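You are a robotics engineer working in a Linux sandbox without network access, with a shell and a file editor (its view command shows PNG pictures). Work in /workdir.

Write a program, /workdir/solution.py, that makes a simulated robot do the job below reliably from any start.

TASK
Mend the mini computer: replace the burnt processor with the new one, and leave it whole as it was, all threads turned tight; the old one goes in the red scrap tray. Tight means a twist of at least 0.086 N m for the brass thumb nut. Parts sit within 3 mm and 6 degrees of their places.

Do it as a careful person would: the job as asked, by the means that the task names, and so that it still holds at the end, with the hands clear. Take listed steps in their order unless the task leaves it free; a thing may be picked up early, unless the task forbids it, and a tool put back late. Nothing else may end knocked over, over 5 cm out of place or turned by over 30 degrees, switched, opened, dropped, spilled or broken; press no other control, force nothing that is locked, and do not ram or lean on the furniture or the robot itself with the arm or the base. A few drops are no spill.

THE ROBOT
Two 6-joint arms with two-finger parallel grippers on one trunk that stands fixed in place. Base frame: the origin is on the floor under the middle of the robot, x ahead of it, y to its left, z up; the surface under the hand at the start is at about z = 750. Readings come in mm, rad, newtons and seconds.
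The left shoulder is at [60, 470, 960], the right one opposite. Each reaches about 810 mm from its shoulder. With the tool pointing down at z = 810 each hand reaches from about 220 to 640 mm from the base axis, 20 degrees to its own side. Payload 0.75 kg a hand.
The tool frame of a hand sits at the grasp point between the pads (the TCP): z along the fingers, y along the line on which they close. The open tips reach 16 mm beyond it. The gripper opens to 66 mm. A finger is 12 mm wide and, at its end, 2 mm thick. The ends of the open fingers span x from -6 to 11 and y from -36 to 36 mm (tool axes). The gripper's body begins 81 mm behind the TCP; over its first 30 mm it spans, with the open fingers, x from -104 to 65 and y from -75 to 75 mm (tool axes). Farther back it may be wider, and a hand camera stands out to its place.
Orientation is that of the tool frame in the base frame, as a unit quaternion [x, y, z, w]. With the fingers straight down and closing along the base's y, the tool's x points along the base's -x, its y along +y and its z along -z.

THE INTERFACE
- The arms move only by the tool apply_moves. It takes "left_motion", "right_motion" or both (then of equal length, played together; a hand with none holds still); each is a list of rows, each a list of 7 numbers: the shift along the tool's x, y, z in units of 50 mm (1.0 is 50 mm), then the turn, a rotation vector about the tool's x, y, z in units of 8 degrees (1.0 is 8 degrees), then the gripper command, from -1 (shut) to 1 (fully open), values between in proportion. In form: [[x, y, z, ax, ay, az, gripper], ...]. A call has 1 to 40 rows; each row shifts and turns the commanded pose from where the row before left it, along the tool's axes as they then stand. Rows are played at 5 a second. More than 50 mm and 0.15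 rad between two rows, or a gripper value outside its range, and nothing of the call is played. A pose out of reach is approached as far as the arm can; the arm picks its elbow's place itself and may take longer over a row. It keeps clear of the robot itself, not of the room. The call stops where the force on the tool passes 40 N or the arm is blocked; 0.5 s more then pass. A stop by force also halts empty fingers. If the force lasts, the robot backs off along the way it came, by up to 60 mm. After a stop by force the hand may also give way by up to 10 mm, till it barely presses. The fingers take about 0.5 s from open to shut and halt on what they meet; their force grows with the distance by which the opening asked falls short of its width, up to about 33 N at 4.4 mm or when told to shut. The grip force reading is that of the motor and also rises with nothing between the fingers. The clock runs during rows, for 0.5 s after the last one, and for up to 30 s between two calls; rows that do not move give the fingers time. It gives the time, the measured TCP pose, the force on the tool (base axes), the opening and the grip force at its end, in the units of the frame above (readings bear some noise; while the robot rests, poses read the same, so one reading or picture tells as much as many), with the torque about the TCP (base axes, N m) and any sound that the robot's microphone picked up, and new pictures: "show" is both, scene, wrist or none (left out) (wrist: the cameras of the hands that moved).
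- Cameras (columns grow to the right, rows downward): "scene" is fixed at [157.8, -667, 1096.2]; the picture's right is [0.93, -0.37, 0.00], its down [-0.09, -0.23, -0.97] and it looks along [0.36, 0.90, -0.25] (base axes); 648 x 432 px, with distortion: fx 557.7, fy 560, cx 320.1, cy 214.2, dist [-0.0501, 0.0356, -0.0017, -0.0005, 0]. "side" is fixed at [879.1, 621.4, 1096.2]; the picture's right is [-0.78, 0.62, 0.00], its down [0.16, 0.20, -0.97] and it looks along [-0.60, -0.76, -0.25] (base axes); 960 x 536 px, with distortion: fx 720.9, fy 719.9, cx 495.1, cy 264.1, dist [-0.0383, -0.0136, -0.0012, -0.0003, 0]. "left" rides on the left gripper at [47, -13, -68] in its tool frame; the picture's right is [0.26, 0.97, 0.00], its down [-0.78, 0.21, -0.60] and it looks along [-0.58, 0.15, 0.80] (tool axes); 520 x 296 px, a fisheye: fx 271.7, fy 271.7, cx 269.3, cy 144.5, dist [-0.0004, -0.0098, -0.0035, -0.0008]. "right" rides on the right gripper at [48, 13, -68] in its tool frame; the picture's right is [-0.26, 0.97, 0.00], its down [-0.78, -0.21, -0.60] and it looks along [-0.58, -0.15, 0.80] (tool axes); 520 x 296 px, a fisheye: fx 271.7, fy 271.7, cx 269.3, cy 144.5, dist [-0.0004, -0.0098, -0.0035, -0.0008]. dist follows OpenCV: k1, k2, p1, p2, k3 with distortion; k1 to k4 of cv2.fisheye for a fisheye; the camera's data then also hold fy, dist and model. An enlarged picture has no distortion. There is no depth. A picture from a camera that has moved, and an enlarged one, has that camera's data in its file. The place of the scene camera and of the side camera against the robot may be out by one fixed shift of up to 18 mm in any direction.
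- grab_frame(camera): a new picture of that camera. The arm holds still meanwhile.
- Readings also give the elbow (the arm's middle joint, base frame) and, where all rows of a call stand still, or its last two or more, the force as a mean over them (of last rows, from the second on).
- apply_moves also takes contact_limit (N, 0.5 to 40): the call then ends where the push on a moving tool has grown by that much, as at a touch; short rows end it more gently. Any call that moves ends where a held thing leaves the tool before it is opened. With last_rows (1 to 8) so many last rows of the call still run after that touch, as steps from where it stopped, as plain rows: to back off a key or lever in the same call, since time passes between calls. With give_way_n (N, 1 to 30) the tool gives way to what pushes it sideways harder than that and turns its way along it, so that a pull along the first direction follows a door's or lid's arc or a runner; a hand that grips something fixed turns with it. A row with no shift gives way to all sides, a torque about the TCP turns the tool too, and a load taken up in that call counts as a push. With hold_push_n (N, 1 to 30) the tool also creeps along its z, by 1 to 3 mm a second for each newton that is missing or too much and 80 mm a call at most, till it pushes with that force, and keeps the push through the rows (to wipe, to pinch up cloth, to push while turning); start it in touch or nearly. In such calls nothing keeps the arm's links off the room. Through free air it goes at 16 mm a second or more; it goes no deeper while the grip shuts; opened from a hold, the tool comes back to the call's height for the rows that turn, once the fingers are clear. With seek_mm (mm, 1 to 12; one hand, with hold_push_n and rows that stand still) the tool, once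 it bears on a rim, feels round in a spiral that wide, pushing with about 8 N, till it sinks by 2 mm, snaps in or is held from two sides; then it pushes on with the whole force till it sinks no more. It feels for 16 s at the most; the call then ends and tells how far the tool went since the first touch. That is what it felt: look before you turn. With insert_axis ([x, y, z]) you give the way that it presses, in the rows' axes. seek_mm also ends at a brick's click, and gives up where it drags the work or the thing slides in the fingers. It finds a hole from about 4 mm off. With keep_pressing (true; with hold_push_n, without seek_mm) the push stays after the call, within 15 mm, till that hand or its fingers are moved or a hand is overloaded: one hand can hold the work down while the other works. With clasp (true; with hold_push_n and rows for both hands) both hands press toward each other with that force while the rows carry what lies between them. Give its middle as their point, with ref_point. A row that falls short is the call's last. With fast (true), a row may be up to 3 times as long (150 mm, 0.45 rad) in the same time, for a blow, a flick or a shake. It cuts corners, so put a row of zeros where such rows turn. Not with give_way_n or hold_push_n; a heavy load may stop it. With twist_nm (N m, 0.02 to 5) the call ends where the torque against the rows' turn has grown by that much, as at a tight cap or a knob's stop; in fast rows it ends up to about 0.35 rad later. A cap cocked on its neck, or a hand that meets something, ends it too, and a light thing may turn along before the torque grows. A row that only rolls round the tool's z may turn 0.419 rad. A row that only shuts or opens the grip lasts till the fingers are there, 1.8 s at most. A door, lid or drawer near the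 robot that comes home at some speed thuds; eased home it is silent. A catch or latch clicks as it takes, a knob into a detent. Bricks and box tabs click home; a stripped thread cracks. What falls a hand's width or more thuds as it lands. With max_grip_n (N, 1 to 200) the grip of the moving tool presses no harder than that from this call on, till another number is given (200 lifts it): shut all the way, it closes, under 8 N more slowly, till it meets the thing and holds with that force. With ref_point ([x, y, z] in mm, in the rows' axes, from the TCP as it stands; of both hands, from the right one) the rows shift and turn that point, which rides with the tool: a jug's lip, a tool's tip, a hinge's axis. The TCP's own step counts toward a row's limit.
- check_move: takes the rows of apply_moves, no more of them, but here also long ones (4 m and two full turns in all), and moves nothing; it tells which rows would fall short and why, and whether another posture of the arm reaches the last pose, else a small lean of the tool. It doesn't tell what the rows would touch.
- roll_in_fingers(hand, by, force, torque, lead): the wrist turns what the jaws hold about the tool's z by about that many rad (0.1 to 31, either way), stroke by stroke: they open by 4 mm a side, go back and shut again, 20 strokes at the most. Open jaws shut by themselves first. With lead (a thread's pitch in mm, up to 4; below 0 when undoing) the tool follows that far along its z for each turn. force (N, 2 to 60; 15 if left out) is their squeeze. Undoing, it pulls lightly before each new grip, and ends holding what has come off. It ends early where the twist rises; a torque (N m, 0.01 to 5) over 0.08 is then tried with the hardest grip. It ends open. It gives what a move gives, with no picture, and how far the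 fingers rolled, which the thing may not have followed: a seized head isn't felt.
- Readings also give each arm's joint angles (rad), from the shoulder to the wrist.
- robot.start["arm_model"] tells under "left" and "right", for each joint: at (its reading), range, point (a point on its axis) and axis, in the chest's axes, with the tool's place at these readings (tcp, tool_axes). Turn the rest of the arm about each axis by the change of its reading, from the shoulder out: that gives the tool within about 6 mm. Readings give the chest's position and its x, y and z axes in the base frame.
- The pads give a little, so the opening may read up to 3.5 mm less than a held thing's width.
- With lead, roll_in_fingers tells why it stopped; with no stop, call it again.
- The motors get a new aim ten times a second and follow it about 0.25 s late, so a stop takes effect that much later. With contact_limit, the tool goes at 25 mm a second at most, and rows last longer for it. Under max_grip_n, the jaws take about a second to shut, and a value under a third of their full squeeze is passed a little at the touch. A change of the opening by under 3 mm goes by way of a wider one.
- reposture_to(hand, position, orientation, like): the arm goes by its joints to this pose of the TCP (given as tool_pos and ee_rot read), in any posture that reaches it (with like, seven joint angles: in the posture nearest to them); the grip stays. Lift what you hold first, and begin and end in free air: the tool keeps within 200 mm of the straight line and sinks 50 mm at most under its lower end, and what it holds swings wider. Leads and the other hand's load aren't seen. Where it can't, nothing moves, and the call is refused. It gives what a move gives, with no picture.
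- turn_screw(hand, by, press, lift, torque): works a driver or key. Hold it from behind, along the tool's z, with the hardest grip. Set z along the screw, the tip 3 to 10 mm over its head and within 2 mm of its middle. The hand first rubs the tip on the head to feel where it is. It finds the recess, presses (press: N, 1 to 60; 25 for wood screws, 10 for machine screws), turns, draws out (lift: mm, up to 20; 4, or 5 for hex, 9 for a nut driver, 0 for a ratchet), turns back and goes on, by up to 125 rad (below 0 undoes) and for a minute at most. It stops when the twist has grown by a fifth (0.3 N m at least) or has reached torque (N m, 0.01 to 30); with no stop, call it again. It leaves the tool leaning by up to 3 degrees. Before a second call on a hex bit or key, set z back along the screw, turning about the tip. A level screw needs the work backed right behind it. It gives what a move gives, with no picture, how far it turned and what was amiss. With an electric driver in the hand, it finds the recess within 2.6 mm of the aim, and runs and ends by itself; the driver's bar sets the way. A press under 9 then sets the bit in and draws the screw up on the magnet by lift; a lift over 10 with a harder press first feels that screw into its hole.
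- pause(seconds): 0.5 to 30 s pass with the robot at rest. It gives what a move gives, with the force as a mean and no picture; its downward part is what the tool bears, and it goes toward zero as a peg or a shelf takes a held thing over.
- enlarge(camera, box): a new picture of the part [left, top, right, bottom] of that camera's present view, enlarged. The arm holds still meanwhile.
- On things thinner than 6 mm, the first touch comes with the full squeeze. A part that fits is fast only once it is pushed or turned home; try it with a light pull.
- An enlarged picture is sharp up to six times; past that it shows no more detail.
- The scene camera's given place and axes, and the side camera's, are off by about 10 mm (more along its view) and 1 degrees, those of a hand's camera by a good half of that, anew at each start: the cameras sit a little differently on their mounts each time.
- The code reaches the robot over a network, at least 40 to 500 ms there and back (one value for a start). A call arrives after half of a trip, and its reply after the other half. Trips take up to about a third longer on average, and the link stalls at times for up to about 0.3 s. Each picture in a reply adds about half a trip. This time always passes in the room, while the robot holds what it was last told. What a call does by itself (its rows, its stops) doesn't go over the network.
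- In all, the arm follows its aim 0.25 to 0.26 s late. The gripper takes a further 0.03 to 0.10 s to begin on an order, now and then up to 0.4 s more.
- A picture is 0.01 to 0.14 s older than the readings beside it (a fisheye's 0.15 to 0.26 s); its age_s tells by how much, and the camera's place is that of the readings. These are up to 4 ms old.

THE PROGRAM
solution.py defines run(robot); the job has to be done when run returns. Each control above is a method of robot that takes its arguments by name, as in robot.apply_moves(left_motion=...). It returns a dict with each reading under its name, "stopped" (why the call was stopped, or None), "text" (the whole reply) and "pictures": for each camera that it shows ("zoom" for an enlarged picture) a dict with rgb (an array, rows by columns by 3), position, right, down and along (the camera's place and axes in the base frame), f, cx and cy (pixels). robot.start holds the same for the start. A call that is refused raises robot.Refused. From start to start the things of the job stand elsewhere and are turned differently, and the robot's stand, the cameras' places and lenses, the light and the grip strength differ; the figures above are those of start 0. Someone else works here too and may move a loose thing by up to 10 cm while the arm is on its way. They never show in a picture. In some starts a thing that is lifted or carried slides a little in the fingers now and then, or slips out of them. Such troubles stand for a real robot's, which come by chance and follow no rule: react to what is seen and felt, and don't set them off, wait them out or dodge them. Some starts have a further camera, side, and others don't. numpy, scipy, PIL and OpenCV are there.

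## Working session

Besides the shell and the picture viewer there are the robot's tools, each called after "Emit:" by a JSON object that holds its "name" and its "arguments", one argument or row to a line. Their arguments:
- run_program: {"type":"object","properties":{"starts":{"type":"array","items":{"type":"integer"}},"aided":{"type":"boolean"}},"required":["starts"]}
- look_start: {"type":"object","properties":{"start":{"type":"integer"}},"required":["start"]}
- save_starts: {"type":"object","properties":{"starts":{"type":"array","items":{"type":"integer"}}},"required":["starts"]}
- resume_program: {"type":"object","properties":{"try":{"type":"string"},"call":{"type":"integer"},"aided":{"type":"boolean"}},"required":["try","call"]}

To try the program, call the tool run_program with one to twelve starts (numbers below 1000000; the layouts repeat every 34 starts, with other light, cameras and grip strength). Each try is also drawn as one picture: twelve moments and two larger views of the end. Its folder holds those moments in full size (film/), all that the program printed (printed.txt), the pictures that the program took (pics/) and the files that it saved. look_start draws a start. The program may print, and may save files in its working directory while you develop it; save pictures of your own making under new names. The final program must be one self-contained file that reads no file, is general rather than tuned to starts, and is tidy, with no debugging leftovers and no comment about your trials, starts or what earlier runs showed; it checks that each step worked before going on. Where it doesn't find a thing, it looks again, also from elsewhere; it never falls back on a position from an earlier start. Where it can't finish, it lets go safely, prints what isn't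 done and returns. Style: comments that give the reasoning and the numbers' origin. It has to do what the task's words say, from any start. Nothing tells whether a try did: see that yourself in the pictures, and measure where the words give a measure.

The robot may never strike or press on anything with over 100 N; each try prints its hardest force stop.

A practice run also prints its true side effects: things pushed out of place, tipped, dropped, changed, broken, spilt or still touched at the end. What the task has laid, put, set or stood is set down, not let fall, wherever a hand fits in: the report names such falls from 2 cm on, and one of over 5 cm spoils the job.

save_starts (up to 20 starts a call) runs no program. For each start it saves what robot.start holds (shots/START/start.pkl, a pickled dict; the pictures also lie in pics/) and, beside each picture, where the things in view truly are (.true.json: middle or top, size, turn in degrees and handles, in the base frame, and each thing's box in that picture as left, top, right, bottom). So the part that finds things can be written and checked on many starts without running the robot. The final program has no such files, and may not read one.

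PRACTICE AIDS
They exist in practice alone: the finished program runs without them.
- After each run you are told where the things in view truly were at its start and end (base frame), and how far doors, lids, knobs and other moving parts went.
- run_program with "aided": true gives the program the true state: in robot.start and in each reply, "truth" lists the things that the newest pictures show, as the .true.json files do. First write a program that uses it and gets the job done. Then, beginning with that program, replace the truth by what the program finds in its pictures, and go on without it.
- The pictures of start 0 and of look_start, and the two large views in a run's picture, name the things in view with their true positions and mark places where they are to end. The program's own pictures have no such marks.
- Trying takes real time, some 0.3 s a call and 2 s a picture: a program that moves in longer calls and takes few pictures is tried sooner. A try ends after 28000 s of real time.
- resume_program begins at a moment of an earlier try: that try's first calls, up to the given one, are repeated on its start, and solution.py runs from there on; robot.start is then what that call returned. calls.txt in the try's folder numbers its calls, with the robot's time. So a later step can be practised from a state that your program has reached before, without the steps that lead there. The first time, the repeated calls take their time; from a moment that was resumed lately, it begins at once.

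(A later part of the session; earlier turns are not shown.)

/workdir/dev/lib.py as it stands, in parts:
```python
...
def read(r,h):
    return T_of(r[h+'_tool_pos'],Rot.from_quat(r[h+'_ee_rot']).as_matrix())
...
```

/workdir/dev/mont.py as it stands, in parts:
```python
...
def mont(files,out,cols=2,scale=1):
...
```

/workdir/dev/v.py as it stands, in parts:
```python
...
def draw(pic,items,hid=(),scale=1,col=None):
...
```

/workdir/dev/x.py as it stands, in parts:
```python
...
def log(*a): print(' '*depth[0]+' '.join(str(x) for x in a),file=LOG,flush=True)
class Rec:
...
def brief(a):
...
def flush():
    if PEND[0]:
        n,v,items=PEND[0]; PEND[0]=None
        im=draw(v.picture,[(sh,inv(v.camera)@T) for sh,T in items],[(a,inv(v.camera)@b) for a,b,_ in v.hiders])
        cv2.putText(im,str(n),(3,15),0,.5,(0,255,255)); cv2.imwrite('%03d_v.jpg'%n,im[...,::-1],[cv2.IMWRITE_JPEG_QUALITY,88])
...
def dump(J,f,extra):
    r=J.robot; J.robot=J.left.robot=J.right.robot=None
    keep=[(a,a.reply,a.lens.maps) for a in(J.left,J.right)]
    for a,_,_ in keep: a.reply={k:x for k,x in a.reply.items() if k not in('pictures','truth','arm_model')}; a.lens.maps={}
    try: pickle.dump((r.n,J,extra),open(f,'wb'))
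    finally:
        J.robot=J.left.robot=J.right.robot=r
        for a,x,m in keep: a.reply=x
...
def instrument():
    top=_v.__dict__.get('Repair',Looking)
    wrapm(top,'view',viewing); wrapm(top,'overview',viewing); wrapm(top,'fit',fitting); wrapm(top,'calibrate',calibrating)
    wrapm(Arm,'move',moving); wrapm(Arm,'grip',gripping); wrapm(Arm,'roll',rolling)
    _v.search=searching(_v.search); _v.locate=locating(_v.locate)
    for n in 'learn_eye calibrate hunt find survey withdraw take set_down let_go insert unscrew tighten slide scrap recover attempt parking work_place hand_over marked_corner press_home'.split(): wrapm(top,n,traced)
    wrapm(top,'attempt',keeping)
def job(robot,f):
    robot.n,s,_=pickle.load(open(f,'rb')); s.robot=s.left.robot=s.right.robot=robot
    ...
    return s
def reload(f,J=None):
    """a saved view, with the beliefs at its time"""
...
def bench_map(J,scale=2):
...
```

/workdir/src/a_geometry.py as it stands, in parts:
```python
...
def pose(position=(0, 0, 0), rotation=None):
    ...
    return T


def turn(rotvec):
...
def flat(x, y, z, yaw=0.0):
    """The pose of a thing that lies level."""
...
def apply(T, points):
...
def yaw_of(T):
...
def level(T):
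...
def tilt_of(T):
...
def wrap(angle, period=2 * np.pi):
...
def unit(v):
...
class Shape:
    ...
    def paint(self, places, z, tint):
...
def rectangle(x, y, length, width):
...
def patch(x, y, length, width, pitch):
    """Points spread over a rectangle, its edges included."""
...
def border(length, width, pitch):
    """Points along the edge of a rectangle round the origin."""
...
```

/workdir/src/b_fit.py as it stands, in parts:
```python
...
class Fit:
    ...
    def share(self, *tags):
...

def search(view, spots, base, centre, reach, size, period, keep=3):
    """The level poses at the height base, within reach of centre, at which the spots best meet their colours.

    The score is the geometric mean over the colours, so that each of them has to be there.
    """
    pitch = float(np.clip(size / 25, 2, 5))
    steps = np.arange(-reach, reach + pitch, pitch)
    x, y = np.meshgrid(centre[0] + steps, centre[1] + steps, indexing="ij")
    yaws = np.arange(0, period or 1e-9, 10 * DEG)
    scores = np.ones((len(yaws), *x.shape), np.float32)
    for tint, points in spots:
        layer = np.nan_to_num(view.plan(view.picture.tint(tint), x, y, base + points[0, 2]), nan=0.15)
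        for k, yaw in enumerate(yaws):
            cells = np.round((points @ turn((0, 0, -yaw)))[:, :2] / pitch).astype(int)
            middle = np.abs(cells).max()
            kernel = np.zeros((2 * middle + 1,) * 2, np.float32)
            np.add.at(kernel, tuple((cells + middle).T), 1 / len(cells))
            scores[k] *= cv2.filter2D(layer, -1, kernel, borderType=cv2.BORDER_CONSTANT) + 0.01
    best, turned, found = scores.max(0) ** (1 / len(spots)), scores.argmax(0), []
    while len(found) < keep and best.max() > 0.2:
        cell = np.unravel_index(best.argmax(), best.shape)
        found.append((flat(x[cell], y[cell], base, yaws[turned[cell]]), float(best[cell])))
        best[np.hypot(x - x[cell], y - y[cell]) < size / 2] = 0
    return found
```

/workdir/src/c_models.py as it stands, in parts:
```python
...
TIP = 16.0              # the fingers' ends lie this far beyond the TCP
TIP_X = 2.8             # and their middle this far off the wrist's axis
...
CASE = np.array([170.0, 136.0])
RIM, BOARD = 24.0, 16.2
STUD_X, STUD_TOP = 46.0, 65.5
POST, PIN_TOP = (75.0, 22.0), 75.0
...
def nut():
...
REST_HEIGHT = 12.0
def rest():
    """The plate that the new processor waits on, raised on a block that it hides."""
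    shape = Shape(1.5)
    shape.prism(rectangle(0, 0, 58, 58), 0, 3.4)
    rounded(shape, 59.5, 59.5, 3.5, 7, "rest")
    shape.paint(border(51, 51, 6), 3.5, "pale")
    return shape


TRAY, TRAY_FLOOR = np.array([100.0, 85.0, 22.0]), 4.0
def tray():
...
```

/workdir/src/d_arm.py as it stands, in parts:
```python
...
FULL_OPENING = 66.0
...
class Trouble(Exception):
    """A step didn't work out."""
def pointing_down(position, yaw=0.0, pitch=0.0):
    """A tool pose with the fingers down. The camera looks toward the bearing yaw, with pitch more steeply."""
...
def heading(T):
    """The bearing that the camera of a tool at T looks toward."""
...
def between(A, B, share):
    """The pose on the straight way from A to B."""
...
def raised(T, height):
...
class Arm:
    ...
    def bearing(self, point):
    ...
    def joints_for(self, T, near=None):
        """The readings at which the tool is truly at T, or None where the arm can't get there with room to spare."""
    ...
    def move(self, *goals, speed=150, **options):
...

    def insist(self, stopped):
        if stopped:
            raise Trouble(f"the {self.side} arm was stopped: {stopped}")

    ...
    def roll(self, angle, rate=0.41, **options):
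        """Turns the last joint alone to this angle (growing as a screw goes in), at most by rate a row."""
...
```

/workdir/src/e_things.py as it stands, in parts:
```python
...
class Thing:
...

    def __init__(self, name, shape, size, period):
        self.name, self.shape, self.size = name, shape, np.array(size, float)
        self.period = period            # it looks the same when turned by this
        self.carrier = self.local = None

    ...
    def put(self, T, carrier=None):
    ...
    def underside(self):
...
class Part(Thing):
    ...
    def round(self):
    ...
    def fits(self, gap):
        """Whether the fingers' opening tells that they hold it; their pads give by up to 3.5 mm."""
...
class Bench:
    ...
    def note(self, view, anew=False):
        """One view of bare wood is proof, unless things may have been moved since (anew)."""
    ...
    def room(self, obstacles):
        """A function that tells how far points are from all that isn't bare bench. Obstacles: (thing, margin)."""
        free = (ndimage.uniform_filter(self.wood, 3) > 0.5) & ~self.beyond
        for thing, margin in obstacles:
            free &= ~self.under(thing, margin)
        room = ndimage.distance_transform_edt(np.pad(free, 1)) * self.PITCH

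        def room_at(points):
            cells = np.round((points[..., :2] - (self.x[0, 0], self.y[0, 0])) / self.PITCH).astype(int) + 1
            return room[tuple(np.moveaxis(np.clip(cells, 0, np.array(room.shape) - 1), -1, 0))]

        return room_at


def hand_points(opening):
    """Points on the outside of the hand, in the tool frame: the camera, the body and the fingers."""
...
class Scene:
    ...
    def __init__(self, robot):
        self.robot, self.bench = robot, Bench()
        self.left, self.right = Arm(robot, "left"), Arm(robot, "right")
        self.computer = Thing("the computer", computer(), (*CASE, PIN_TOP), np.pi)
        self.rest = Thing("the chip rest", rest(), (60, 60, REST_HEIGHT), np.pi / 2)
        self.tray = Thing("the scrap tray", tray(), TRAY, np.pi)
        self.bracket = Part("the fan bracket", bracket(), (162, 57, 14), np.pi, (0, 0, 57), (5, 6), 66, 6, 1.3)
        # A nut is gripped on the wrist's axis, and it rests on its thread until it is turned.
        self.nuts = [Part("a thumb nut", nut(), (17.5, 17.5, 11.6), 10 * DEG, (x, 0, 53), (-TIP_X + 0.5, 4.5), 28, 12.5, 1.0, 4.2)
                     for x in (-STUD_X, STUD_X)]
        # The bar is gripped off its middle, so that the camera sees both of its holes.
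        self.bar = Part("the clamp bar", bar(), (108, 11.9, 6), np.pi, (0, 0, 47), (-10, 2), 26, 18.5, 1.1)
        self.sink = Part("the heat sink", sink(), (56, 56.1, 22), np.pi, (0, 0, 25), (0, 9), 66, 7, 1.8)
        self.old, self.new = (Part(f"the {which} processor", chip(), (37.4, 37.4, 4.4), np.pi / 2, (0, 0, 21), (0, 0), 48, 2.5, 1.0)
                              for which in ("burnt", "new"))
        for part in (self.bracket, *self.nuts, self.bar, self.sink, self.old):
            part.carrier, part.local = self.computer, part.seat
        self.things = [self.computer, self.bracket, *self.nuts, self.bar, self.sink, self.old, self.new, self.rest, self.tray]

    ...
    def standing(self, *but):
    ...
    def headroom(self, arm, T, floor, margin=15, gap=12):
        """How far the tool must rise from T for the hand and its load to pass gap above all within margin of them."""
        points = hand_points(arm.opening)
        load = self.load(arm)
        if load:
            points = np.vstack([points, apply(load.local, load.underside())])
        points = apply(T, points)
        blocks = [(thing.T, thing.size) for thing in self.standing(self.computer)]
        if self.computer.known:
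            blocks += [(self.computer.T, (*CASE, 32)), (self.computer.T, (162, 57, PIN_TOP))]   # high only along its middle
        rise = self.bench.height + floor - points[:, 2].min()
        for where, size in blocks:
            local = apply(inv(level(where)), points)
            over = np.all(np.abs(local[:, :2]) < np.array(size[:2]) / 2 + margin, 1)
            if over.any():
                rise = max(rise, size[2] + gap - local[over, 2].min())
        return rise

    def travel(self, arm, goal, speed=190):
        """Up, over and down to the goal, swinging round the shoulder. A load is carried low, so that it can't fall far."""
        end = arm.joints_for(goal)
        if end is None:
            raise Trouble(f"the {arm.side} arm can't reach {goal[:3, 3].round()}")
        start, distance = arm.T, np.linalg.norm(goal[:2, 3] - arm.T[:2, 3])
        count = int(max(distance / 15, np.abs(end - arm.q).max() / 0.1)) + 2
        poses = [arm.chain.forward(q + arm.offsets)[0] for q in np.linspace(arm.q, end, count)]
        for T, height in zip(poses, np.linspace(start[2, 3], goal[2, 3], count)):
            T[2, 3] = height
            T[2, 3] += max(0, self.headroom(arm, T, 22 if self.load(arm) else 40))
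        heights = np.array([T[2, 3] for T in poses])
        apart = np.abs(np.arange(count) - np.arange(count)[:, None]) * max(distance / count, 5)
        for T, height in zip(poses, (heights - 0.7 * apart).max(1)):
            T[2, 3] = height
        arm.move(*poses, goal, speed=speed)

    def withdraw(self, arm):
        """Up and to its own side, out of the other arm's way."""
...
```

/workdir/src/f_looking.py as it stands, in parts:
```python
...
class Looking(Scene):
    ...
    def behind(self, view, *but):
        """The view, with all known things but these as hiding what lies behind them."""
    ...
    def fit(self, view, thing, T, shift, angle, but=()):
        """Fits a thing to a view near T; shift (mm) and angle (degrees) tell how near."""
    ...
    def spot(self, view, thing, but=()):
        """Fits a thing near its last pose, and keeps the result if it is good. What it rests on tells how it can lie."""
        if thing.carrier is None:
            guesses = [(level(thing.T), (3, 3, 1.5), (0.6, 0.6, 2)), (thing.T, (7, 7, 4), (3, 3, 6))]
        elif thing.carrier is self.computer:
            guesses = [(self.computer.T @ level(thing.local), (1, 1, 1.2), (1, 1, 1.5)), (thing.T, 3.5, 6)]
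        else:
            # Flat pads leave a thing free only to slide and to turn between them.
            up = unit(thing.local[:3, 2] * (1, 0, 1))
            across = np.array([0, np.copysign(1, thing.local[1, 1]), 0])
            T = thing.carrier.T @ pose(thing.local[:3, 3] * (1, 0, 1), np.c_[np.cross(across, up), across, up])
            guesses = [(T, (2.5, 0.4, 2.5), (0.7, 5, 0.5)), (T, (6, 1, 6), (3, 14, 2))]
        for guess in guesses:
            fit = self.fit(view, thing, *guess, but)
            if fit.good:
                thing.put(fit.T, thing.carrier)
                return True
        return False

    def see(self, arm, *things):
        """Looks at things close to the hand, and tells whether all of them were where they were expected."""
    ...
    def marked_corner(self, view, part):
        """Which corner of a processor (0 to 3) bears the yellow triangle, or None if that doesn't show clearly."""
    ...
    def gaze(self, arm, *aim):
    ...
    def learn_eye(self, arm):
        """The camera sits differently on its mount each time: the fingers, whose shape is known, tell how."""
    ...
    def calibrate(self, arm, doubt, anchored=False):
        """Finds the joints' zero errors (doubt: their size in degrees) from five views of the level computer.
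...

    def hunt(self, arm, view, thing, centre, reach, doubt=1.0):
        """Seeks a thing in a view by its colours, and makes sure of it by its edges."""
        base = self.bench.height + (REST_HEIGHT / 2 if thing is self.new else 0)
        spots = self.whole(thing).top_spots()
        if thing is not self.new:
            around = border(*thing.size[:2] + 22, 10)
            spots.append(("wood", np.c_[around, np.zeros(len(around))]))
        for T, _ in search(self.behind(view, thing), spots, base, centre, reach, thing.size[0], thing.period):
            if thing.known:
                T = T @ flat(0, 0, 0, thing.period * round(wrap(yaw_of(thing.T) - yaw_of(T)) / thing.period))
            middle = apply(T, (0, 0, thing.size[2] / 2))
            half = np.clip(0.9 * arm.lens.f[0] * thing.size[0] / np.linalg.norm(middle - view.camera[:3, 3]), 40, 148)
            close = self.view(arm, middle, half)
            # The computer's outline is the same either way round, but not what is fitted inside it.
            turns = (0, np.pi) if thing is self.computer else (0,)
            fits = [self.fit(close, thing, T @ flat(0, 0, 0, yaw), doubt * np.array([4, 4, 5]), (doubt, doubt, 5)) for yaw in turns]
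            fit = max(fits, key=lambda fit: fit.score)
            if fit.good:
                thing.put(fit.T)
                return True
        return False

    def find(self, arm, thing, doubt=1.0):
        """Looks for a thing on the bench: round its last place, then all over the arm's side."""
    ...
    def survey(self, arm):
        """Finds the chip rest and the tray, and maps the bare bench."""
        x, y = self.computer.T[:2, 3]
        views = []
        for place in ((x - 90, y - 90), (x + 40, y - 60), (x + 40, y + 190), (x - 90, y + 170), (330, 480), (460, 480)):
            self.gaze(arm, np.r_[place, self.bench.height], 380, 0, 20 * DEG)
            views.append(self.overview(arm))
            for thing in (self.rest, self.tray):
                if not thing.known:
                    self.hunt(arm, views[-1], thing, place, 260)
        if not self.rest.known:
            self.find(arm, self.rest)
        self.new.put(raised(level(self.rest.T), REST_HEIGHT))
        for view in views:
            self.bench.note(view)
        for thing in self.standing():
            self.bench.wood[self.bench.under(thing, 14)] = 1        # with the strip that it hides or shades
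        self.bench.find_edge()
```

View /tmp/m.png

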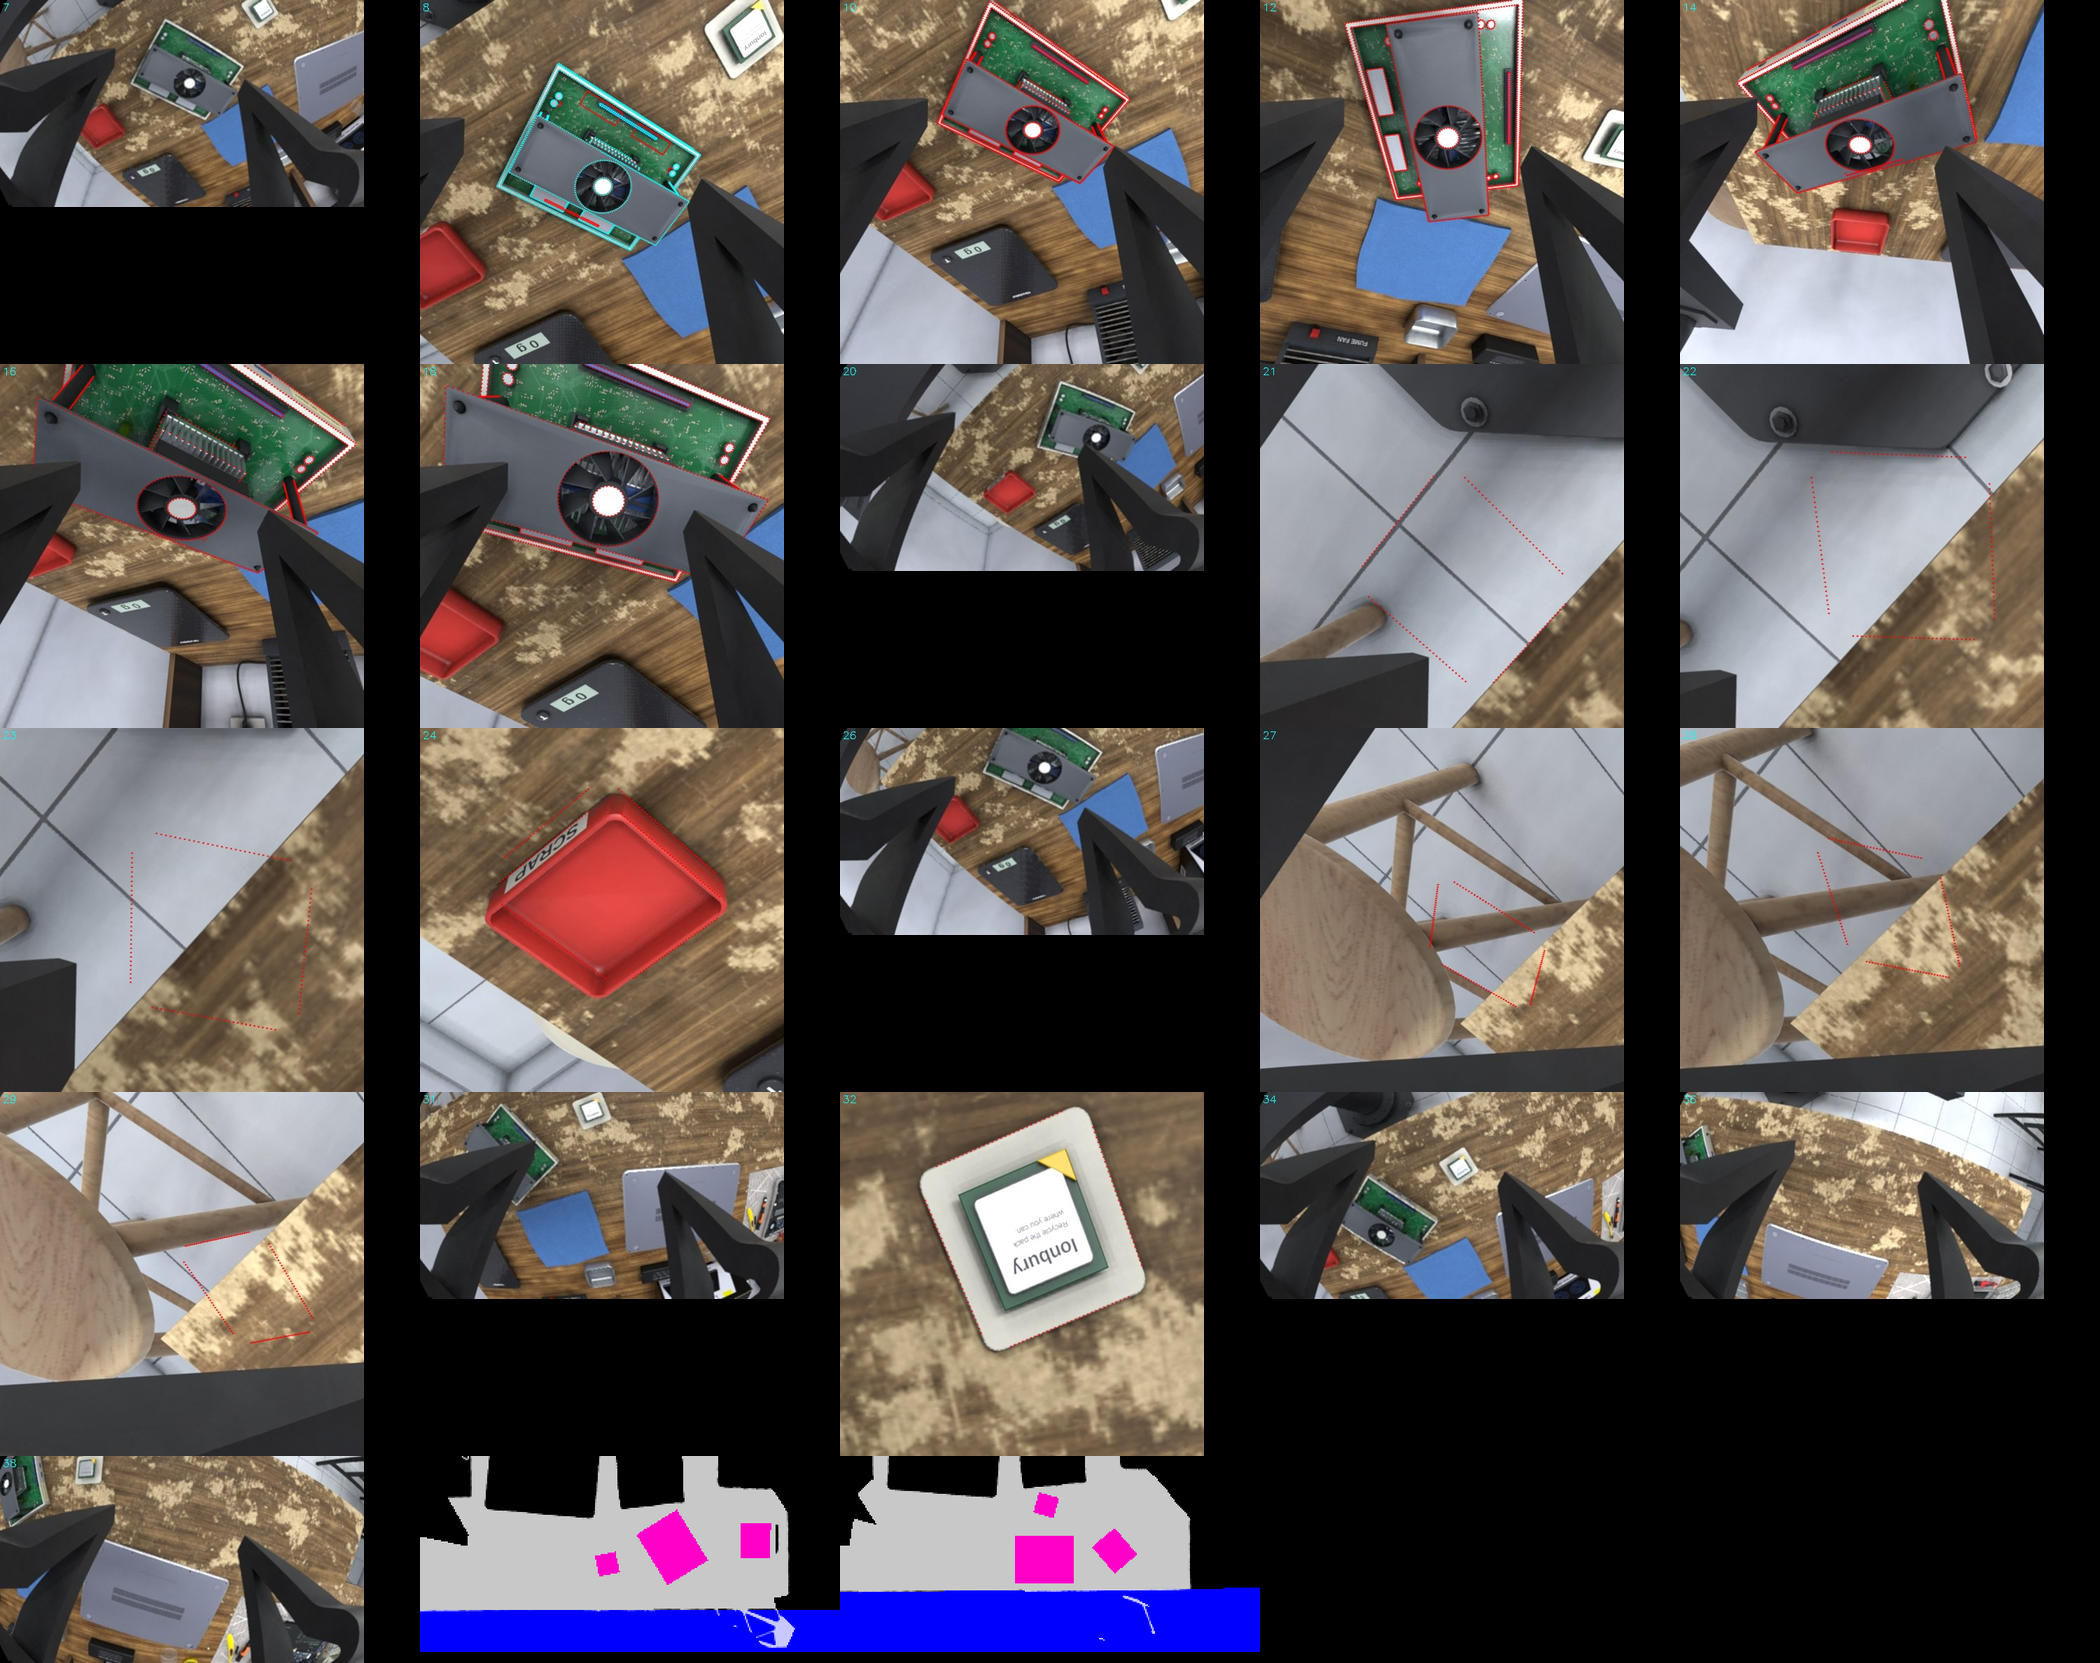

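```bash
cd /workdir; python - <<'E'
p='src/e_things.py'; s=open(p).read()
s=s.replace('''        room = ndimage.distance_transform_edt(np.pad(free, 1)) * self.PITCH
''','''        free = np.pad(free, 1)
        room = (ndimage.distance_transform_edt(free) - ndimage.distance_transform_edt(~free)) * self.PITCH
''').replace("how far points are from all that isn't bare bench. Obstacles","how far points are inside the bare bench (below 0: outside). Obstacles")
s=s.replace('''        points = hand_points(arm.opening)
        load = self.load(arm)
''','''        load = self.load(arm)
        points = hand_points(load.opening if load else arm.opening)
''')
s=s.replace('''            T[2, 3] = height
            T[2, 3] += max(0''','''            T[2, 3] = min(height, T[2, 3])
            T[2, 3] += max(0''')
s=s.replace('''            T[2, 3] = height
        arm.move(*poses, goal''','''            T[2, 3] = height
            inward = 8 * unit(arm.chain.shoulder[:2] - T[:2, 3])
            while arm.distance(T[:3, 3]) > 450 and arm.joints_for(raised(T, 3)) is None:
                T[:2, 3] += inward      # higher up the arm doesn't reach as far
        arm.move(*poses, goal''')
s=s.replace('''    def __init__(self, name, shape, size, period):
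        self.name, self.shape, self.size = name, shape, np.array(size, float)
        self.period = period            # it looks the same when turned by this
''','''    def __init__(self, name, shape, size, period, alike=None):
        self.name, self.shape, self.size = name, shape, np.array(size, float)
        self.period = period            # its outline is the same when turned by this
        self.alike = alike              # a turn that only a close look tells apart
''')
s=s.replace('(*CASE, PIN_TOP), np.pi)','(*CASE, PIN_TOP), np.pi, np.pi)').replace('tray(), TRAY, np.pi)','tray(), TRAY, np.pi, np.pi / 2)')
open(p,'w').write(s)

p='src/c_models.py'; s=open(p).read()
s=s.replace('''3.5, 7, "rest")''','''3.5, 7, "rest", 1)''').replace('''    shape.paint(border(51, 51, 6), 3.5, "pale")
''','''    shape.paint(np.r_[border(51, 51, 6), patch(0, 0, 16, 16, 4)], 3.5, "pale")
''')
open(p,'w').write(s)

p='src/b_fit.py'; s=open(p).read()
s=s.replace("best.max() > 0.2:","best.max() > least:").replace("size, period, keep=3)","size, period, least, keep=3)")
open(p,'w').write(s)

p='src/f_looking.py'; s=open(p).read()
s=s.replace('''            # The computer's outline is the same either way round, but not what is fitted inside it.
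            turns = (0, np.pi) if thing is self.computer else (0,)
''','''            turns = (0, thing.alike) if thing.alike else (0,)
''').replace('''            if fit.good:
                thing.put(fit.T)
                return True''','''            if fit.good and fit.score > 0.65:
                thing.put(fit.T)
                return True''')
s=s.replace("centre, reach, doubt=1.0):","centre, reach, doubt=1.0, least=0.45):").replace("thing.size[0], thing.period):","thing.size[0], thing.period, least):")
s=s.replace("self.hunt(arm, views[-1], thing, place, 260)","self.hunt(arm, views[-1], thing, place, 260, least=0.78)")
s=s.replace("((x - 90, y - 90), (x + 40, y - 60), (x + 40, y + 190), (x - 90, y + 170), (330, 480), (460, 480))","((x - 90, y - 90), (x - 90, y + 170), (x + 40, y + 120), (460, 450), (330, 480))")
open(p,'w').write(s)

p='src/d_arm.py'; s=open(p).read()
s=s.replace('''    def insist(self''','''    def settle(self, goal, beside, above, tries=3, **options):
        """Friction leaves the tool a millimetre or two off, differently each time: moves until the readings are near."""
        for _ in range(tries):
            self.move(goal, speed=50, **options)
            off = self.T[:3, 3] - goal[:3, 3]
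            if np.hypot(*off[:2]) < beside and abs(off[2]) < above:
                break

    def bear_down(self, goal):
        """Lowers the tool past the goal until something holds it up. Returns how far above the goal that is."""
        for depth in (2.5, 5, 8, 11):       # the arm gives 1 to 3 N for each millimetre
            self.move(raised(goal, -depth), speed=25, touching=True)
            height = self.T[2, 3] - goal[2, 3]
            if height > 1.5 - depth and (height < 0.8 or depth > 3):
                break
        return height

    def insist(self''')
open(p,'w').write(s)
E
cat > src/g_planning.py <<'E'


# ----------------------------------------------------------------------------
# Choosing places
# ----------------------------------------------------------------------------

REACH = 585.0       # from the shoulder, fingers straight down and high enough to carry a part over the posts


def tipped(lean):
    """A tool that stands on its fingertips at the origin, leaning so that they point away from the robot."""
    return pointing_down((0, 0, 0), 0, -lean) @ pose((-TIP_X, 0, -TIP))


def placed(points, x, y, yaw):
    """The points of a thing (n by 2) for each of many poses."""
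    c, s = np.cos(yaw)[:, None], np.sin(yaw)[:, None]
    return np.stack([x[:, None] + c * points[:, 0] - s * points[:, 1], y[:, None] + s * points[:, 0] + c * points[:, 1]], -1)


class Planning(Looking):
    def stud_reach(self, x, y, yaw):
        studs = placed(np.array([(-STUD_X, 0), (STUD_X, 0)]), *np.atleast_1d(x, y, yaw))
        return self.left.distance(studs).max(1)

    def slide_goal(self, cost):
        """The pose that the computer can be slid to in a straight line, at the least cost(x, y, yaw) and well clear of all."""
        room = self.bench.room([(thing, 8 if thing is self.rest else 0) for thing in self.standing(self.computer)])
        start = np.r_[self.computer.T[:2, 3], yaw_of(self.computer.T)]
        shifts = np.arange(-240, 241, 6.0)
        steps = np.stack(np.meshgrid(shifts, shifts, np.arange(-45, 46, 5) * DEG), -1).reshape(-1, 3)
        costs = cost(*(start + steps).T)
        cheap = np.argsort(costs)[:20000]
        steps, costs, outline = steps[cheap], costs[cheap], border(*CASE, 17)
        clearance = np.array([room(placed(outline, *(start + share * steps).T)).min(1) for share in np.linspace(0, 1, 8)])
        best = np.argmin(costs + 0.6 * (np.maximum(14 - clearance, 0) ** 2).sum(0))
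        if clearance[:, best].min() < min(0, clearance[0, best] - 4):
            raise Trouble("there is no room to slide the computer")
        x, y, yaw = start + steps[best]
        return flat(x, y, self.bench.height, yaw)

    def work_place(self):
        """Nuts can be turned only with the fingers straight down; turning drags the computer by up to 15 mm."""
        (x0, y0), yaw0 = self.computer.T[:2, 3], yaw_of(self.computer.T)
        return self.slide_goal(lambda x, y, yaw: np.hypot(x - x0, y - y0) + 70 * np.abs(yaw - yaw0)
                               + 4 * np.maximum(self.stud_reach(x, y, yaw) - (REACH - 25), 0))

    def bare_places(self, arm, part, twists, cost):
        """Level poses for the held part with bare bench round it and the fingers, the cheapest by cost(places) first."""
        room = self.bench.room([(thing, 18 if thing is self.computer else 8) for thing in self.standing(part)])
        x, y, twist = (a.ravel() for a in np.meshgrid(np.arange(280, 640, 8.0), np.arange(-300, 760, 8.0), twists))
        yaw = np.arctan2(y - arm.chain.shoulder[1], x - arm.chain.shoulder[0]) + twist - heading(inv(part.local))
        clearance = room(placed(patch(0, 0, max(part.size[0], 26), part.opening + 10, 14), x, y, yaw)).min(1)
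        costs = cost(np.c_[x, y]) + 25 * np.abs(twist) - 3 * np.minimum(clearance, 22)
        for k in np.argsort(costs):
            if clearance[k] >= 6 and np.isfinite(costs[k]):
                yield flat(x[k], y[k], self.bench.height, yaw[k])

    def holding(self, arm, part, place):
        """The tool pose that puts the held part at the place, or None. Beyond REACH the part is tipped onto its near edge."""
        for lean in np.arange(0, 26, 5) * DEG:      # at 25 degrees a processor's middle is 8 mm up
            R = turn(lean * np.cross((*unit(place[:2, 3] - arm.chain.shoulder[:2]), 0), (0, 0, 1)))
            T = pose(place[:3, 3], R @ place[:3, :3])
            T = raised(T, place[2, 3] - apply(T, part.underside())[:, 2].min()) @ inv(part.local)
            if arm.joints_for(T) is not None and arm.joints_for(raised(T, 45)) is not None:
                return T
        return None

    def first_fit(self, arm, part, places):
        for place, _ in zip(places, range(400)):
            T = self.holding(arm, part, place)
            if T is not None and self.headroom(arm, T, -99, margin=5, gap=4) <= 0:
                return place
        raise Trouble(f"there is no room to set {part.name} down")

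    def parking(self, arm, part):
        """A place near the computer, but not on the way back to where the computer stood."""
        way = np.linspace(self.computer.T[:2, 3], self.home[:2, 3], 5)

        def cost(places):
            apart = np.linalg.norm(places[:, None] - way, axis=-1).min(1)
            reach = arm.distance(places)
            return np.where((reach > 280) & (reach < REACH - 25) & (apart > 120 + part.size[0] / 2), apart + 0.3 * reach, np.inf)

        return self.first_fit(arm, part, self.bare_places(arm, part, np.arange(-80, 81, 20) * DEG, cost))

    def hand_over(self, arm, part):
        """A place that both arms reach with as little lean as can be."""
        def cost(places):
            reach = np.maximum(self.left.distance(places), self.right.distance(places))
            return np.where(reach < REACH + 90, 2 * np.maximum(reach, REACH - 20), np.inf)

        return self.first_fit(arm, part, self.bare_places(arm, part, np.arange(-30, 31, 15) * DEG, cost))

    def grip_among(self, arm, grips, places, lift=30):
        """Of the grips (lists for ever more lean), the one that the arm reaches at all places with the least twist."""
        for choice in grips:
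            good = [grip for grip in choice
                    if all(arm.joints_for(raised(T @ grip, height)) is not None for T in places for height in (0, lift))]
            if good:
                return min(good, key=lambda grip: max(abs(arm.twist(T @ grip)) for T in places))
        raise Trouble(f"the {arm.side} arm can't reach to {places[0][:3, 3].round()}")
E
cat > src/h_handling.py <<'E'


# ----------------------------------------------------------------------------
# Taking, putting, sliding and screwing
# ----------------------------------------------------------------------------

STROKE = 2.7        # the wrist rolls to 3.05 rad either way
WALL = 3.2


class Handling(Planning):
    def seat_of(self, part, height=0.0):
        return self.computer.T @ raised(part.seat, height)

    def misfit(self, part):
        """How far the part lies beside its seat (at its worst corner), how high above it, and how tilted."""
        T = inv(self.seat_of(part)) @ part.T
        corners = np.zeros((1, 3)) if part.round else np.c_[rectangle(0, 0, *part.size[:2] * 0.85), np.zeros(4)]
        return np.linalg.norm((apply(T, corners) - corners)[:, :2], axis=1).max(), T[2, 3], tilt_of(T)

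    def check(self, arm, *things):
        """Looks at the things, with the computer if they ride on it."""
        if things[0].carrier is self.computer:
            things = (self.computer, *things)
        if not self.see(arm, *things):
            raise Trouble(f"{things[-1].name} isn't seen where it should be")

    def approach(self, arm, thing, grip, clear, beside):
        """Brings the open fingers to just over the grip (a tool pose in the thing's frame); from clear up they touch nothing."""
        self.travel(arm, raised(thing.T @ grip, clear + 22))
        self.check(arm, thing)
        for _ in range(3):
            arm.settle(raised(thing.T @ grip, clear + 4), beside, 3)
            self.check(arm, thing)
            if np.hypot(*(arm.T - thing.T @ grip)[:2, 3]) < beside + 0.3:
                break

    def grip_on(self, arm, part):
        """Where to grip a part: across its y, from the side that suits the wrist both here and at the seat."""
        step = part.period if part.round or (part is self.old and part.carrier is None) else np.pi
        leans = np.arange(0, 21, 5) * DEG if part is self.old and part.carrier is None else [0]
        grips = [[flat(0, 0, 0, yaw) @ pose((part.grip[0], 0, part.grip[1] + 4 * np.sin(lean))) @ tipped(lean)
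                  for yaw in np.arange(0, 2 * np.pi - 0.01, step)] for lean in leans]
        return self.grip_among(arm, grips, [part.T] if part.round or part is self.old else [part.T, self.seat_of(part)])

    def take(self, arm, part):
        """Grips a part and lifts it clear of its pins or guides."""
        chip = part in (self.old, self.new)
        seated = part.carrier is self.computer
        # In the socket the fingertips have to land on its ledge, which ends 2.8 mm beyond the processor.
        arm.opening = 42 if chip and seated else part.opening
        grip = self.grip_on(arm, part)
        self.approach(arm, part, grip, part.size[2] - part.grip[1], 1.2 if chip and seated else 1.6)
        goal = part.T @ grip
        if chip and (seated or part.T[2, 3] < self.bench.height + REST_HEIGHT / 2):
            arm.bear_down(goal)         # it is only 4 mm thick: the fingertips go right down to what it lies on
        else:
            arm.settle(goal, 2, 0.9 if chip else 1.6, touching=True)
        if arm.T[2, 3] - goal[2, 3] > 2.4:
            raise Trouble(f"the fingers didn't get down beside {part.name}")
        arm.grip(0)
        if not part.fits(arm.gap):
            raise Trouble(f"the fingers didn't close on {part.name}")
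        part.put(part.T, arm)
        arm.move(raised(arm.T, part.catch + 7 if seated else 12), speed=25, touching=True)
        self.check(arm, part)

    def let_go(self, arm, part, carrier):
        part.put(part.T, carrier)
        arm.grip(part.opening)
        arm.move(raised(arm.T, part.size[2] - part.grip[1] + 15), speed=50)
        self.check(arm, part)

    def set_down(self, arm, part, choose):
        """Sets the held part down at choose(arm, part), asked again once the place has been seen from close by."""
        place = choose(arm, part)
        for _ in range(4):
            self.travel(arm, raised(self.holding(arm, part, place), 26))
            view = self.view(arm)
            if not self.spot(view, part):
                raise Trouble(f"{part.name} isn't seen in the fingers")
            self.bench.note(self.behind(view), anew=True)
            if self.bench.room([])(apply(place, part.underside())).min() > 0:
                break
            place = choose(arm, part)
        self.lower(arm, part, place)

    def lower(self, arm, part, place):
        goal = self.holding(arm, part, place)
        if goal is None:
            raise Trouble(f"the {arm.side} arm can't reach the place for {part.name}")
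        arm.move(raised(goal, 5), speed=60)
        if arm.bear_down(goal) > 6:
            raise Trouble(f"something is in the way of {part.name}")
        part.put(flat(*part.T[:2, 3], min(part.T[2, 3], place[2, 3] + 1), yaw_of(part.T)), arm)
        self.let_go(arm, part, None)

    def insert(self, arm, part):
        """Lines the held part up over its seat by eye, and lowers it. It goes on only if it is seen to have entered."""
        def tool(height):
            if not part.round:
                return self.seat_of(part, height) @ inv(part.local)
            T = self.seat_of(part, height)
            return T @ flat(0, 0, 0, -arm.twist(T @ inv(part.local))) @ inv(part.local)

        self.travel(arm, tool(part.catch + 14))
        self.check(arm, self.computer, part)
        for _ in range(10):
            arm.settle(tool(part.catch + 4), 0.8 * part.play, 2, tries=4)
            self.check(arm, self.computer, part)
            if self.misfit(part)[0] > part.play:
                continue
            arm.move(tool(part.catch - 4), speed=20, touching=True)
            self.check(arm, self.computer, part)
            beside, height, _ = self.misfit(part)
            if beside < part.play + 0.5 and height < max(part.catch - 1.2, 3.2):
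                break
            arm.move(raised(arm.T, 8), speed=30)
        else:
            raise Trouble(f"{part.name} doesn't go onto its seat")
        for depth in (3, 6, 10):
            if height < part.stops + 1.5 and part is not self.bracket or depth > 3 and height < part.stops + 1.5:
                break
            arm.move(tool(part.stops - depth), speed=20, touching=True)
            self.check(arm, self.computer, part)
            height = self.misfit(part)[1]

    def slide(self, goal):
        """Draws the computer over the bench by a long wall of its case, gripped between the sockets and a corner."""
        arm, computer = self.left, self.computer
        sites = [flat(a * 63, b * (CASE[1] - WALL) / 2, BOARD + 3) for a, b in CORNERS]
        site = min(sites, key=lambda site: max(arm.distance((T @ site)[:3, 3]) for T in (computer.T, goal)))
        grips = [[site @ flat(0, 0, 4 * np.sin(lean), yaw) @ tipped(lean) for yaw in (0, np.pi)] for lean in np.arange(0, 31, 5) * DEG]
        grip = self.grip_among(arm, grips, [computer.T, goal], 75)
        arm.opening = 14
        self.approach(arm, computer, grip, RIM - BOARD - 3, 1.8)
        arm.settle(computer.T @ grip, 2, 1.3, touching=True)
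        arm.grip(0)
        if not 0.8 < arm.gap < WALL + 1:
            raise Trouble("the fingers didn't close on the case's wall")
        held = inv(arm.T) @ computer.T
        try:
            arm.move(*[between(level(computer.T), goal, share) @ inv(held) for share in np.linspace(0.1, 1, 10)], speed=45, touching=True)
        finally:
            computer.put(flat(*(arm.T @ held)[:2, 3], self.bench.height, yaw_of(arm.T @ held)))
        arm.grip(14)
        arm.move(raised(arm.T, 40), speed=60)
        self.check(arm, computer)

    def grip_nut(self, arm, nut, roll):
        """With the fingers open round a nut: rolls to the start of a stroke, centres the wrist's axis on it, and grips."""
        arm.insist(arm.roll(roll))
        self.check(arm, nut)
        goal = self.computer.T @ pointing_down(nut.local[:3, 3] + (0, 0, nut.grip[1] + TIP), heading(inv(self.computer.T) @ arm.T))
        off = arm.T[:3, 3] - goal[:3, 3]
        if np.hypot(*off[:2]) > 1.0 or abs(off[2]) > 1.6:
            arm.settle(goal, 1.0, 1.6, tries=4)
        arm.grip(0)
        if not nut.fits(arm.gap):
            raise Trouble("the fingers didn't close on the thumb nut")

    def around_nut(self, arm, nut):
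        arm.opening = nut.opening
        grip = self.grip_on(arm, nut)
        self.approach(arm, nut, grip, nut.size[2] - nut.grip[1], 1.6)
        arm.settle(nut.T @ grip, 2, 1.6, touching=True)

    def unscrew(self, arm, nut):
        """Turns a nut off its stud, and ends holding it. A stroke raises it by 0.6 mm."""
        self.around_nut(arm, nut)
        for _ in range(16):
            self.grip_nut(arm, nut, STROKE)
            nearly_free = self.misfit(nut)[1] > nut.stops - 0.1
            arm.insist(arm.roll(-STROKE))
            if nearly_free:
                low = arm.T
                nut.put(nut.T, arm)
                arm.move(raised(low, 6), speed=20, touching=True)
                self.check(arm, self.computer, nut)
                if self.misfit(nut)[1] > nut.stops + 2:
                    return arm.move(raised(arm.T, nut.catch), speed=25, touching=True)
                arm.move(low, speed=20, touching=True)
                nut.put(self.seat_of(nut, nut.stops - 0.5), self.computer)
            arm.grip(nut.opening)
        raise Trouble("the thumb nut doesn't come off")

    def tighten(self, arm, nut):
        """With the fingers open round a nut on its stud: turns it down until the twist rises."""
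        for _ in range(14):
            self.grip_nut(arm, nut, -STROKE)
            stopped = arm.roll(STROKE, twist_nm=0.06)
            if stopped and "torque" in stopped and self.misfit(nut)[1] < 2.3:
                arm.roll(min(arm.rolled + 0.2, 3.0), 0.05)
                arm.grip(nut.opening)
                arm.move(raised(arm.T, 22), speed=50)
                return self.check(arm, nut)
            arm.grip(nut.opening)
        raise Trouble("the thumb nut doesn't get tight")
E
cat > src/i_job.py <<'E'


# ----------------------------------------------------------------------------
# The job
# ----------------------------------------------------------------------------

class Repair(Handling):
    def __init__(self, robot):
        super().__init__(robot)
        self.home = None        # where the computer stood
        self.corner = None      # the corner of the socket that the yellow triangle belongs in
        self.ready = set()      # the arms whose errors have been measured

    def get_ready(self):
        for arm in (self.right, self.left):
            self.learn_eye(arm)
        self.withdraw(self.right)
        self.find(self.left, self.computer, 3)
        self.calibrate(self.left, 3)
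        self.ready.add(self.left)
        self.survey(self.left)
        self.home = self.computer.T

    def bring_near(self):
        """Slides the computer to where the left hand can turn both nuts."""
        for _ in range(3):
            start = self.computer.T
            if self.stud_reach(*start[:2, 3], yaw_of(start)) < REACH - 5:
                return
            self.slide(self.work_place())
            if np.linalg.norm(self.computer.T[:2, 3] - start[:2, 3]) > 60:
                self.calibrate(self.left, 0.7)      # the arm's errors change with its posture
        raise Trouble("the computer can't be brought within reach")

    def slide_back(self):
        (x0, y0), yaw0 = self.home[:2, 3], yaw_of(self.home)

        def astray(x, y, yaw):
            return np.hypot(x - x0, y - y0) + 100 * np.abs(wrap(yaw - yaw0))

        for tries in range(3):
            if astray(*self.computer.T[:2, 3], yaw_of(self.computer.T)) < 25 + 8 * tries:
                return
            self.slide(self.slide_goal(lambda *place: 3 * astray(*place)))
        raise Trouble("the computer isn't back in its place")

    def take_out(self, part):
        arm = self.left
        if part.carrier is self.computer:
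            self.unscrew(arm, part) if part.round else self.take(arm, part)
        if part.carrier is arm:
            self.set_down(arm, part, self.parking)

    def read_corner(self, part):
        """Looks at a processor from straight above, where its yellow triangle shows whichever way it lies."""
        arm = self.left
        arm.opening = FULL_OPENING
        for distance, swing in ((150, 0), (170, 0.6), (170, -0.6)):
            self.gaze(arm, part.middle, distance, swing, 10 * DEG)
            view = self.view(arm)
            if part.carrier is self.computer:
                self.spot(view, self.computer)
            if self.spot(view, part):
                corner = self.marked_corner(view, part)
                if corner is not None:
                    return corner
        raise Trouble(f"the mark on {part.name} isn't seen")

    def note_corner(self):
        self.corner = self.read_corner(self.old)

    def put_in(self, part):
        arm = self.left
        if part.carrier is not arm and not self.sits(part):
            if part is self.new:
                part.local = part.local @ flat(0, 0, 0, (self.read_corner(part) - self.corner) * np.pi / 2)
            self.take(arm, part)
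        if part.carrier is arm:
            self.insert(arm, part)
            if part.round:
                part.put(part.T, self.computer)
                arm.grip(part.opening)
                return self.tighten(arm, part)
            self.let_go(arm, part, self.computer)
        elif part.round:
            self.around_nut(arm, part)
            return self.tighten(arm, part)
        if not self.sits(part):
            raise Trouble(f"{part.name} doesn't sit in its place")

    def sits(self, part):
        if part.carrier is not self.computer:
            return False
        beside, height, tilt = self.misfit(part)
        return beside < 2.2 and height < part.stops + 1.6 and tilt < 4 * DEG

    def scrap(self):
        """Puts the burnt processor in the tray. Where no arm reaches both, it changes hands by way of the bench."""
        part = self.old
        if not self.tray.known:
            self.find(self.switch_to(self.right), self.tray)
        arm = min((self.left, self.right), key=lambda arm: max(arm.distance(self.tray.middle), REACH + 30))
        other = self.right if arm is self.left else self.left
        if part.carrier is other or (part.carrier is None and arm.distance(part.middle) > max(REACH, other.distance(part.middle))
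                                     and not self.handed_over):
            self.switch_to(other)
            if part.carrier is not other:
                self.take(other, part)
            self.set_down(other, part, self.hand_over)
            self.handed_over = True
        self.switch_to(arm)
        if part.carrier is not arm:
            self.take(arm, part)
        self.gaze(arm, self.tray.middle, 200)
        self.check(arm, self.tray, part)
        place = flat(*self.tray.T[:2, 3], self.bench.height + TRAY_FLOOR, arm.bearing(self.tray.middle) - heading(inv(part.local)))
        self.travel(arm, raised(self.holding(arm, part, place), 32))
        self.check(arm, part)
        self.lower(arm, part, place)
        if np.abs(apply(inv(self.tray.T), part.middle)[:2]).max() > 30:
            raise Trouble(f"{part.name} isn't in the tray")

    handed_over = False

    def switch_to(self, arm):
        """Clears the other arm out of the way, and measures this one's errors if that is still to do."""
        other = self.right if arm is self.left else self.left
        if abs(other.T[1, 3]) < 400:
            self.withdraw(other)
        if arm not in self.ready:
            self.calibrate(arm, 3, anchored=True)
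            self.ready.add(arm)
        return arm

    def recover(self, arm, part):
        raise Trouble("no recovery")

    def attempt(self, step, *parts):
        return step(*parts)

    def steps(self):
        parts = [self.bracket, *self.nuts, self.bar, self.sink]
        steps = [("find the computer and the new processor", self.get_ready), ("bring the computer within reach", self.bring_near)]
        steps += [(f"take out {part.name}", self.take_out, part) for part in parts]
        steps += [("note how the processor lies", self.note_corner), (f"take out {self.old.name}", self.take_out, self.old)]
        steps += [(f"put in {part.name}", self.put_in, part) for part in (self.new, *parts[::-1])]
        return steps + [("slide the computer back", self.slide_back), (f"put {self.old.name} in the tray", self.scrap)]
E
cat > solution.py <<'E'
import sys; sys.path.insert(0,'/workdir/dev')
from x import *
def run(robot): drive(robot,0,3)
E
cat >> dev/x.py <<'E'
def drive(robot,first=0,last=99,pkl=None,before=None):
    instrument(); robot=Rec(robot); J=job(robot,pkl) if pkl else Repair(robot); t0=time.time(); robot.t=robot.start['time_s']
    try:
        if before: before(J)
        for k,(name,step,*a) in list(enumerate(J.steps()))[first:last]:
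            log('=== step',k,name,'call',robot.n,'t',robot.t); J.attempt(step,*a)
            if k==0: cv2.imwrite('map.png',bench_map(J)[...,::-1])
        dump(J,'job_%03d.pkl'%robot.n,None); print('done')
    except Exception: print('step',k,name,traceback.format_exc().split('\n')[-2]); log(traceback.format_exc())
    flush(); print('sim',robot.t,'pics',robot.pics,'real %.0f'%(time.time()-t0))
    return J
E
cat > /tmp/t1.py <<'E'
import sys; sys.path.insert(0,'/workdir/dev')
from x import *
J,v,d=reload('/workdir/runs/023_start3/024_v.pkl'); ims=[]
T=flat(474.7,-156.6,747.8,90*DEG); f=J.fit(v,J.tray,T,(4,4,5),(1,1,5)); print(f.score,f.share('rim'),f.share('foot'),brief(f.T),tilt_of(f.T)/DEG)
ims.append(draw(v.picture,[(J.tray.shape,inv(v.camera)@f.T)],scale=1.6,col=(0,255,255)))
f=[f for f in sorted(glob.glob('/workdir/runs/023_start31/*_v.pkl'))]; 
import re
n=[l.split()[0] for l in open('/workdir/runs/023_start31/log.txt') if 'fit scrap' in l][0]
J,v,d=reload('/workdir/runs/023_start31/%03d_v.pkl'%int(n))
T=flat(447,13,751,40*DEG); f=J.fit(v,J.tray,T,(4,4,5),(1,1,5)); print(f.score,f.share('rim'),f.share('foot'),brief(f.T),tilt_of(f.T)/DEG)
ims.append(draw(v.picture,[(J.tray.shape,inv(v.camera)@f.T)],scale=1.6,col=(0,255,255)))
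mont(ims,'/tmp/m.png',2)
E
python /tmp/t1.py
```

```text
0.8326712152999716 0.8651739516560882 0.7676657425877385 [ 476.9 -161.7  739.3]@92 3.555788808393775
0.8552316984846292 0.9210700922238991 0.7235549110060892 [447.3  13.5 739. ]@40 0.7692890932402906
```

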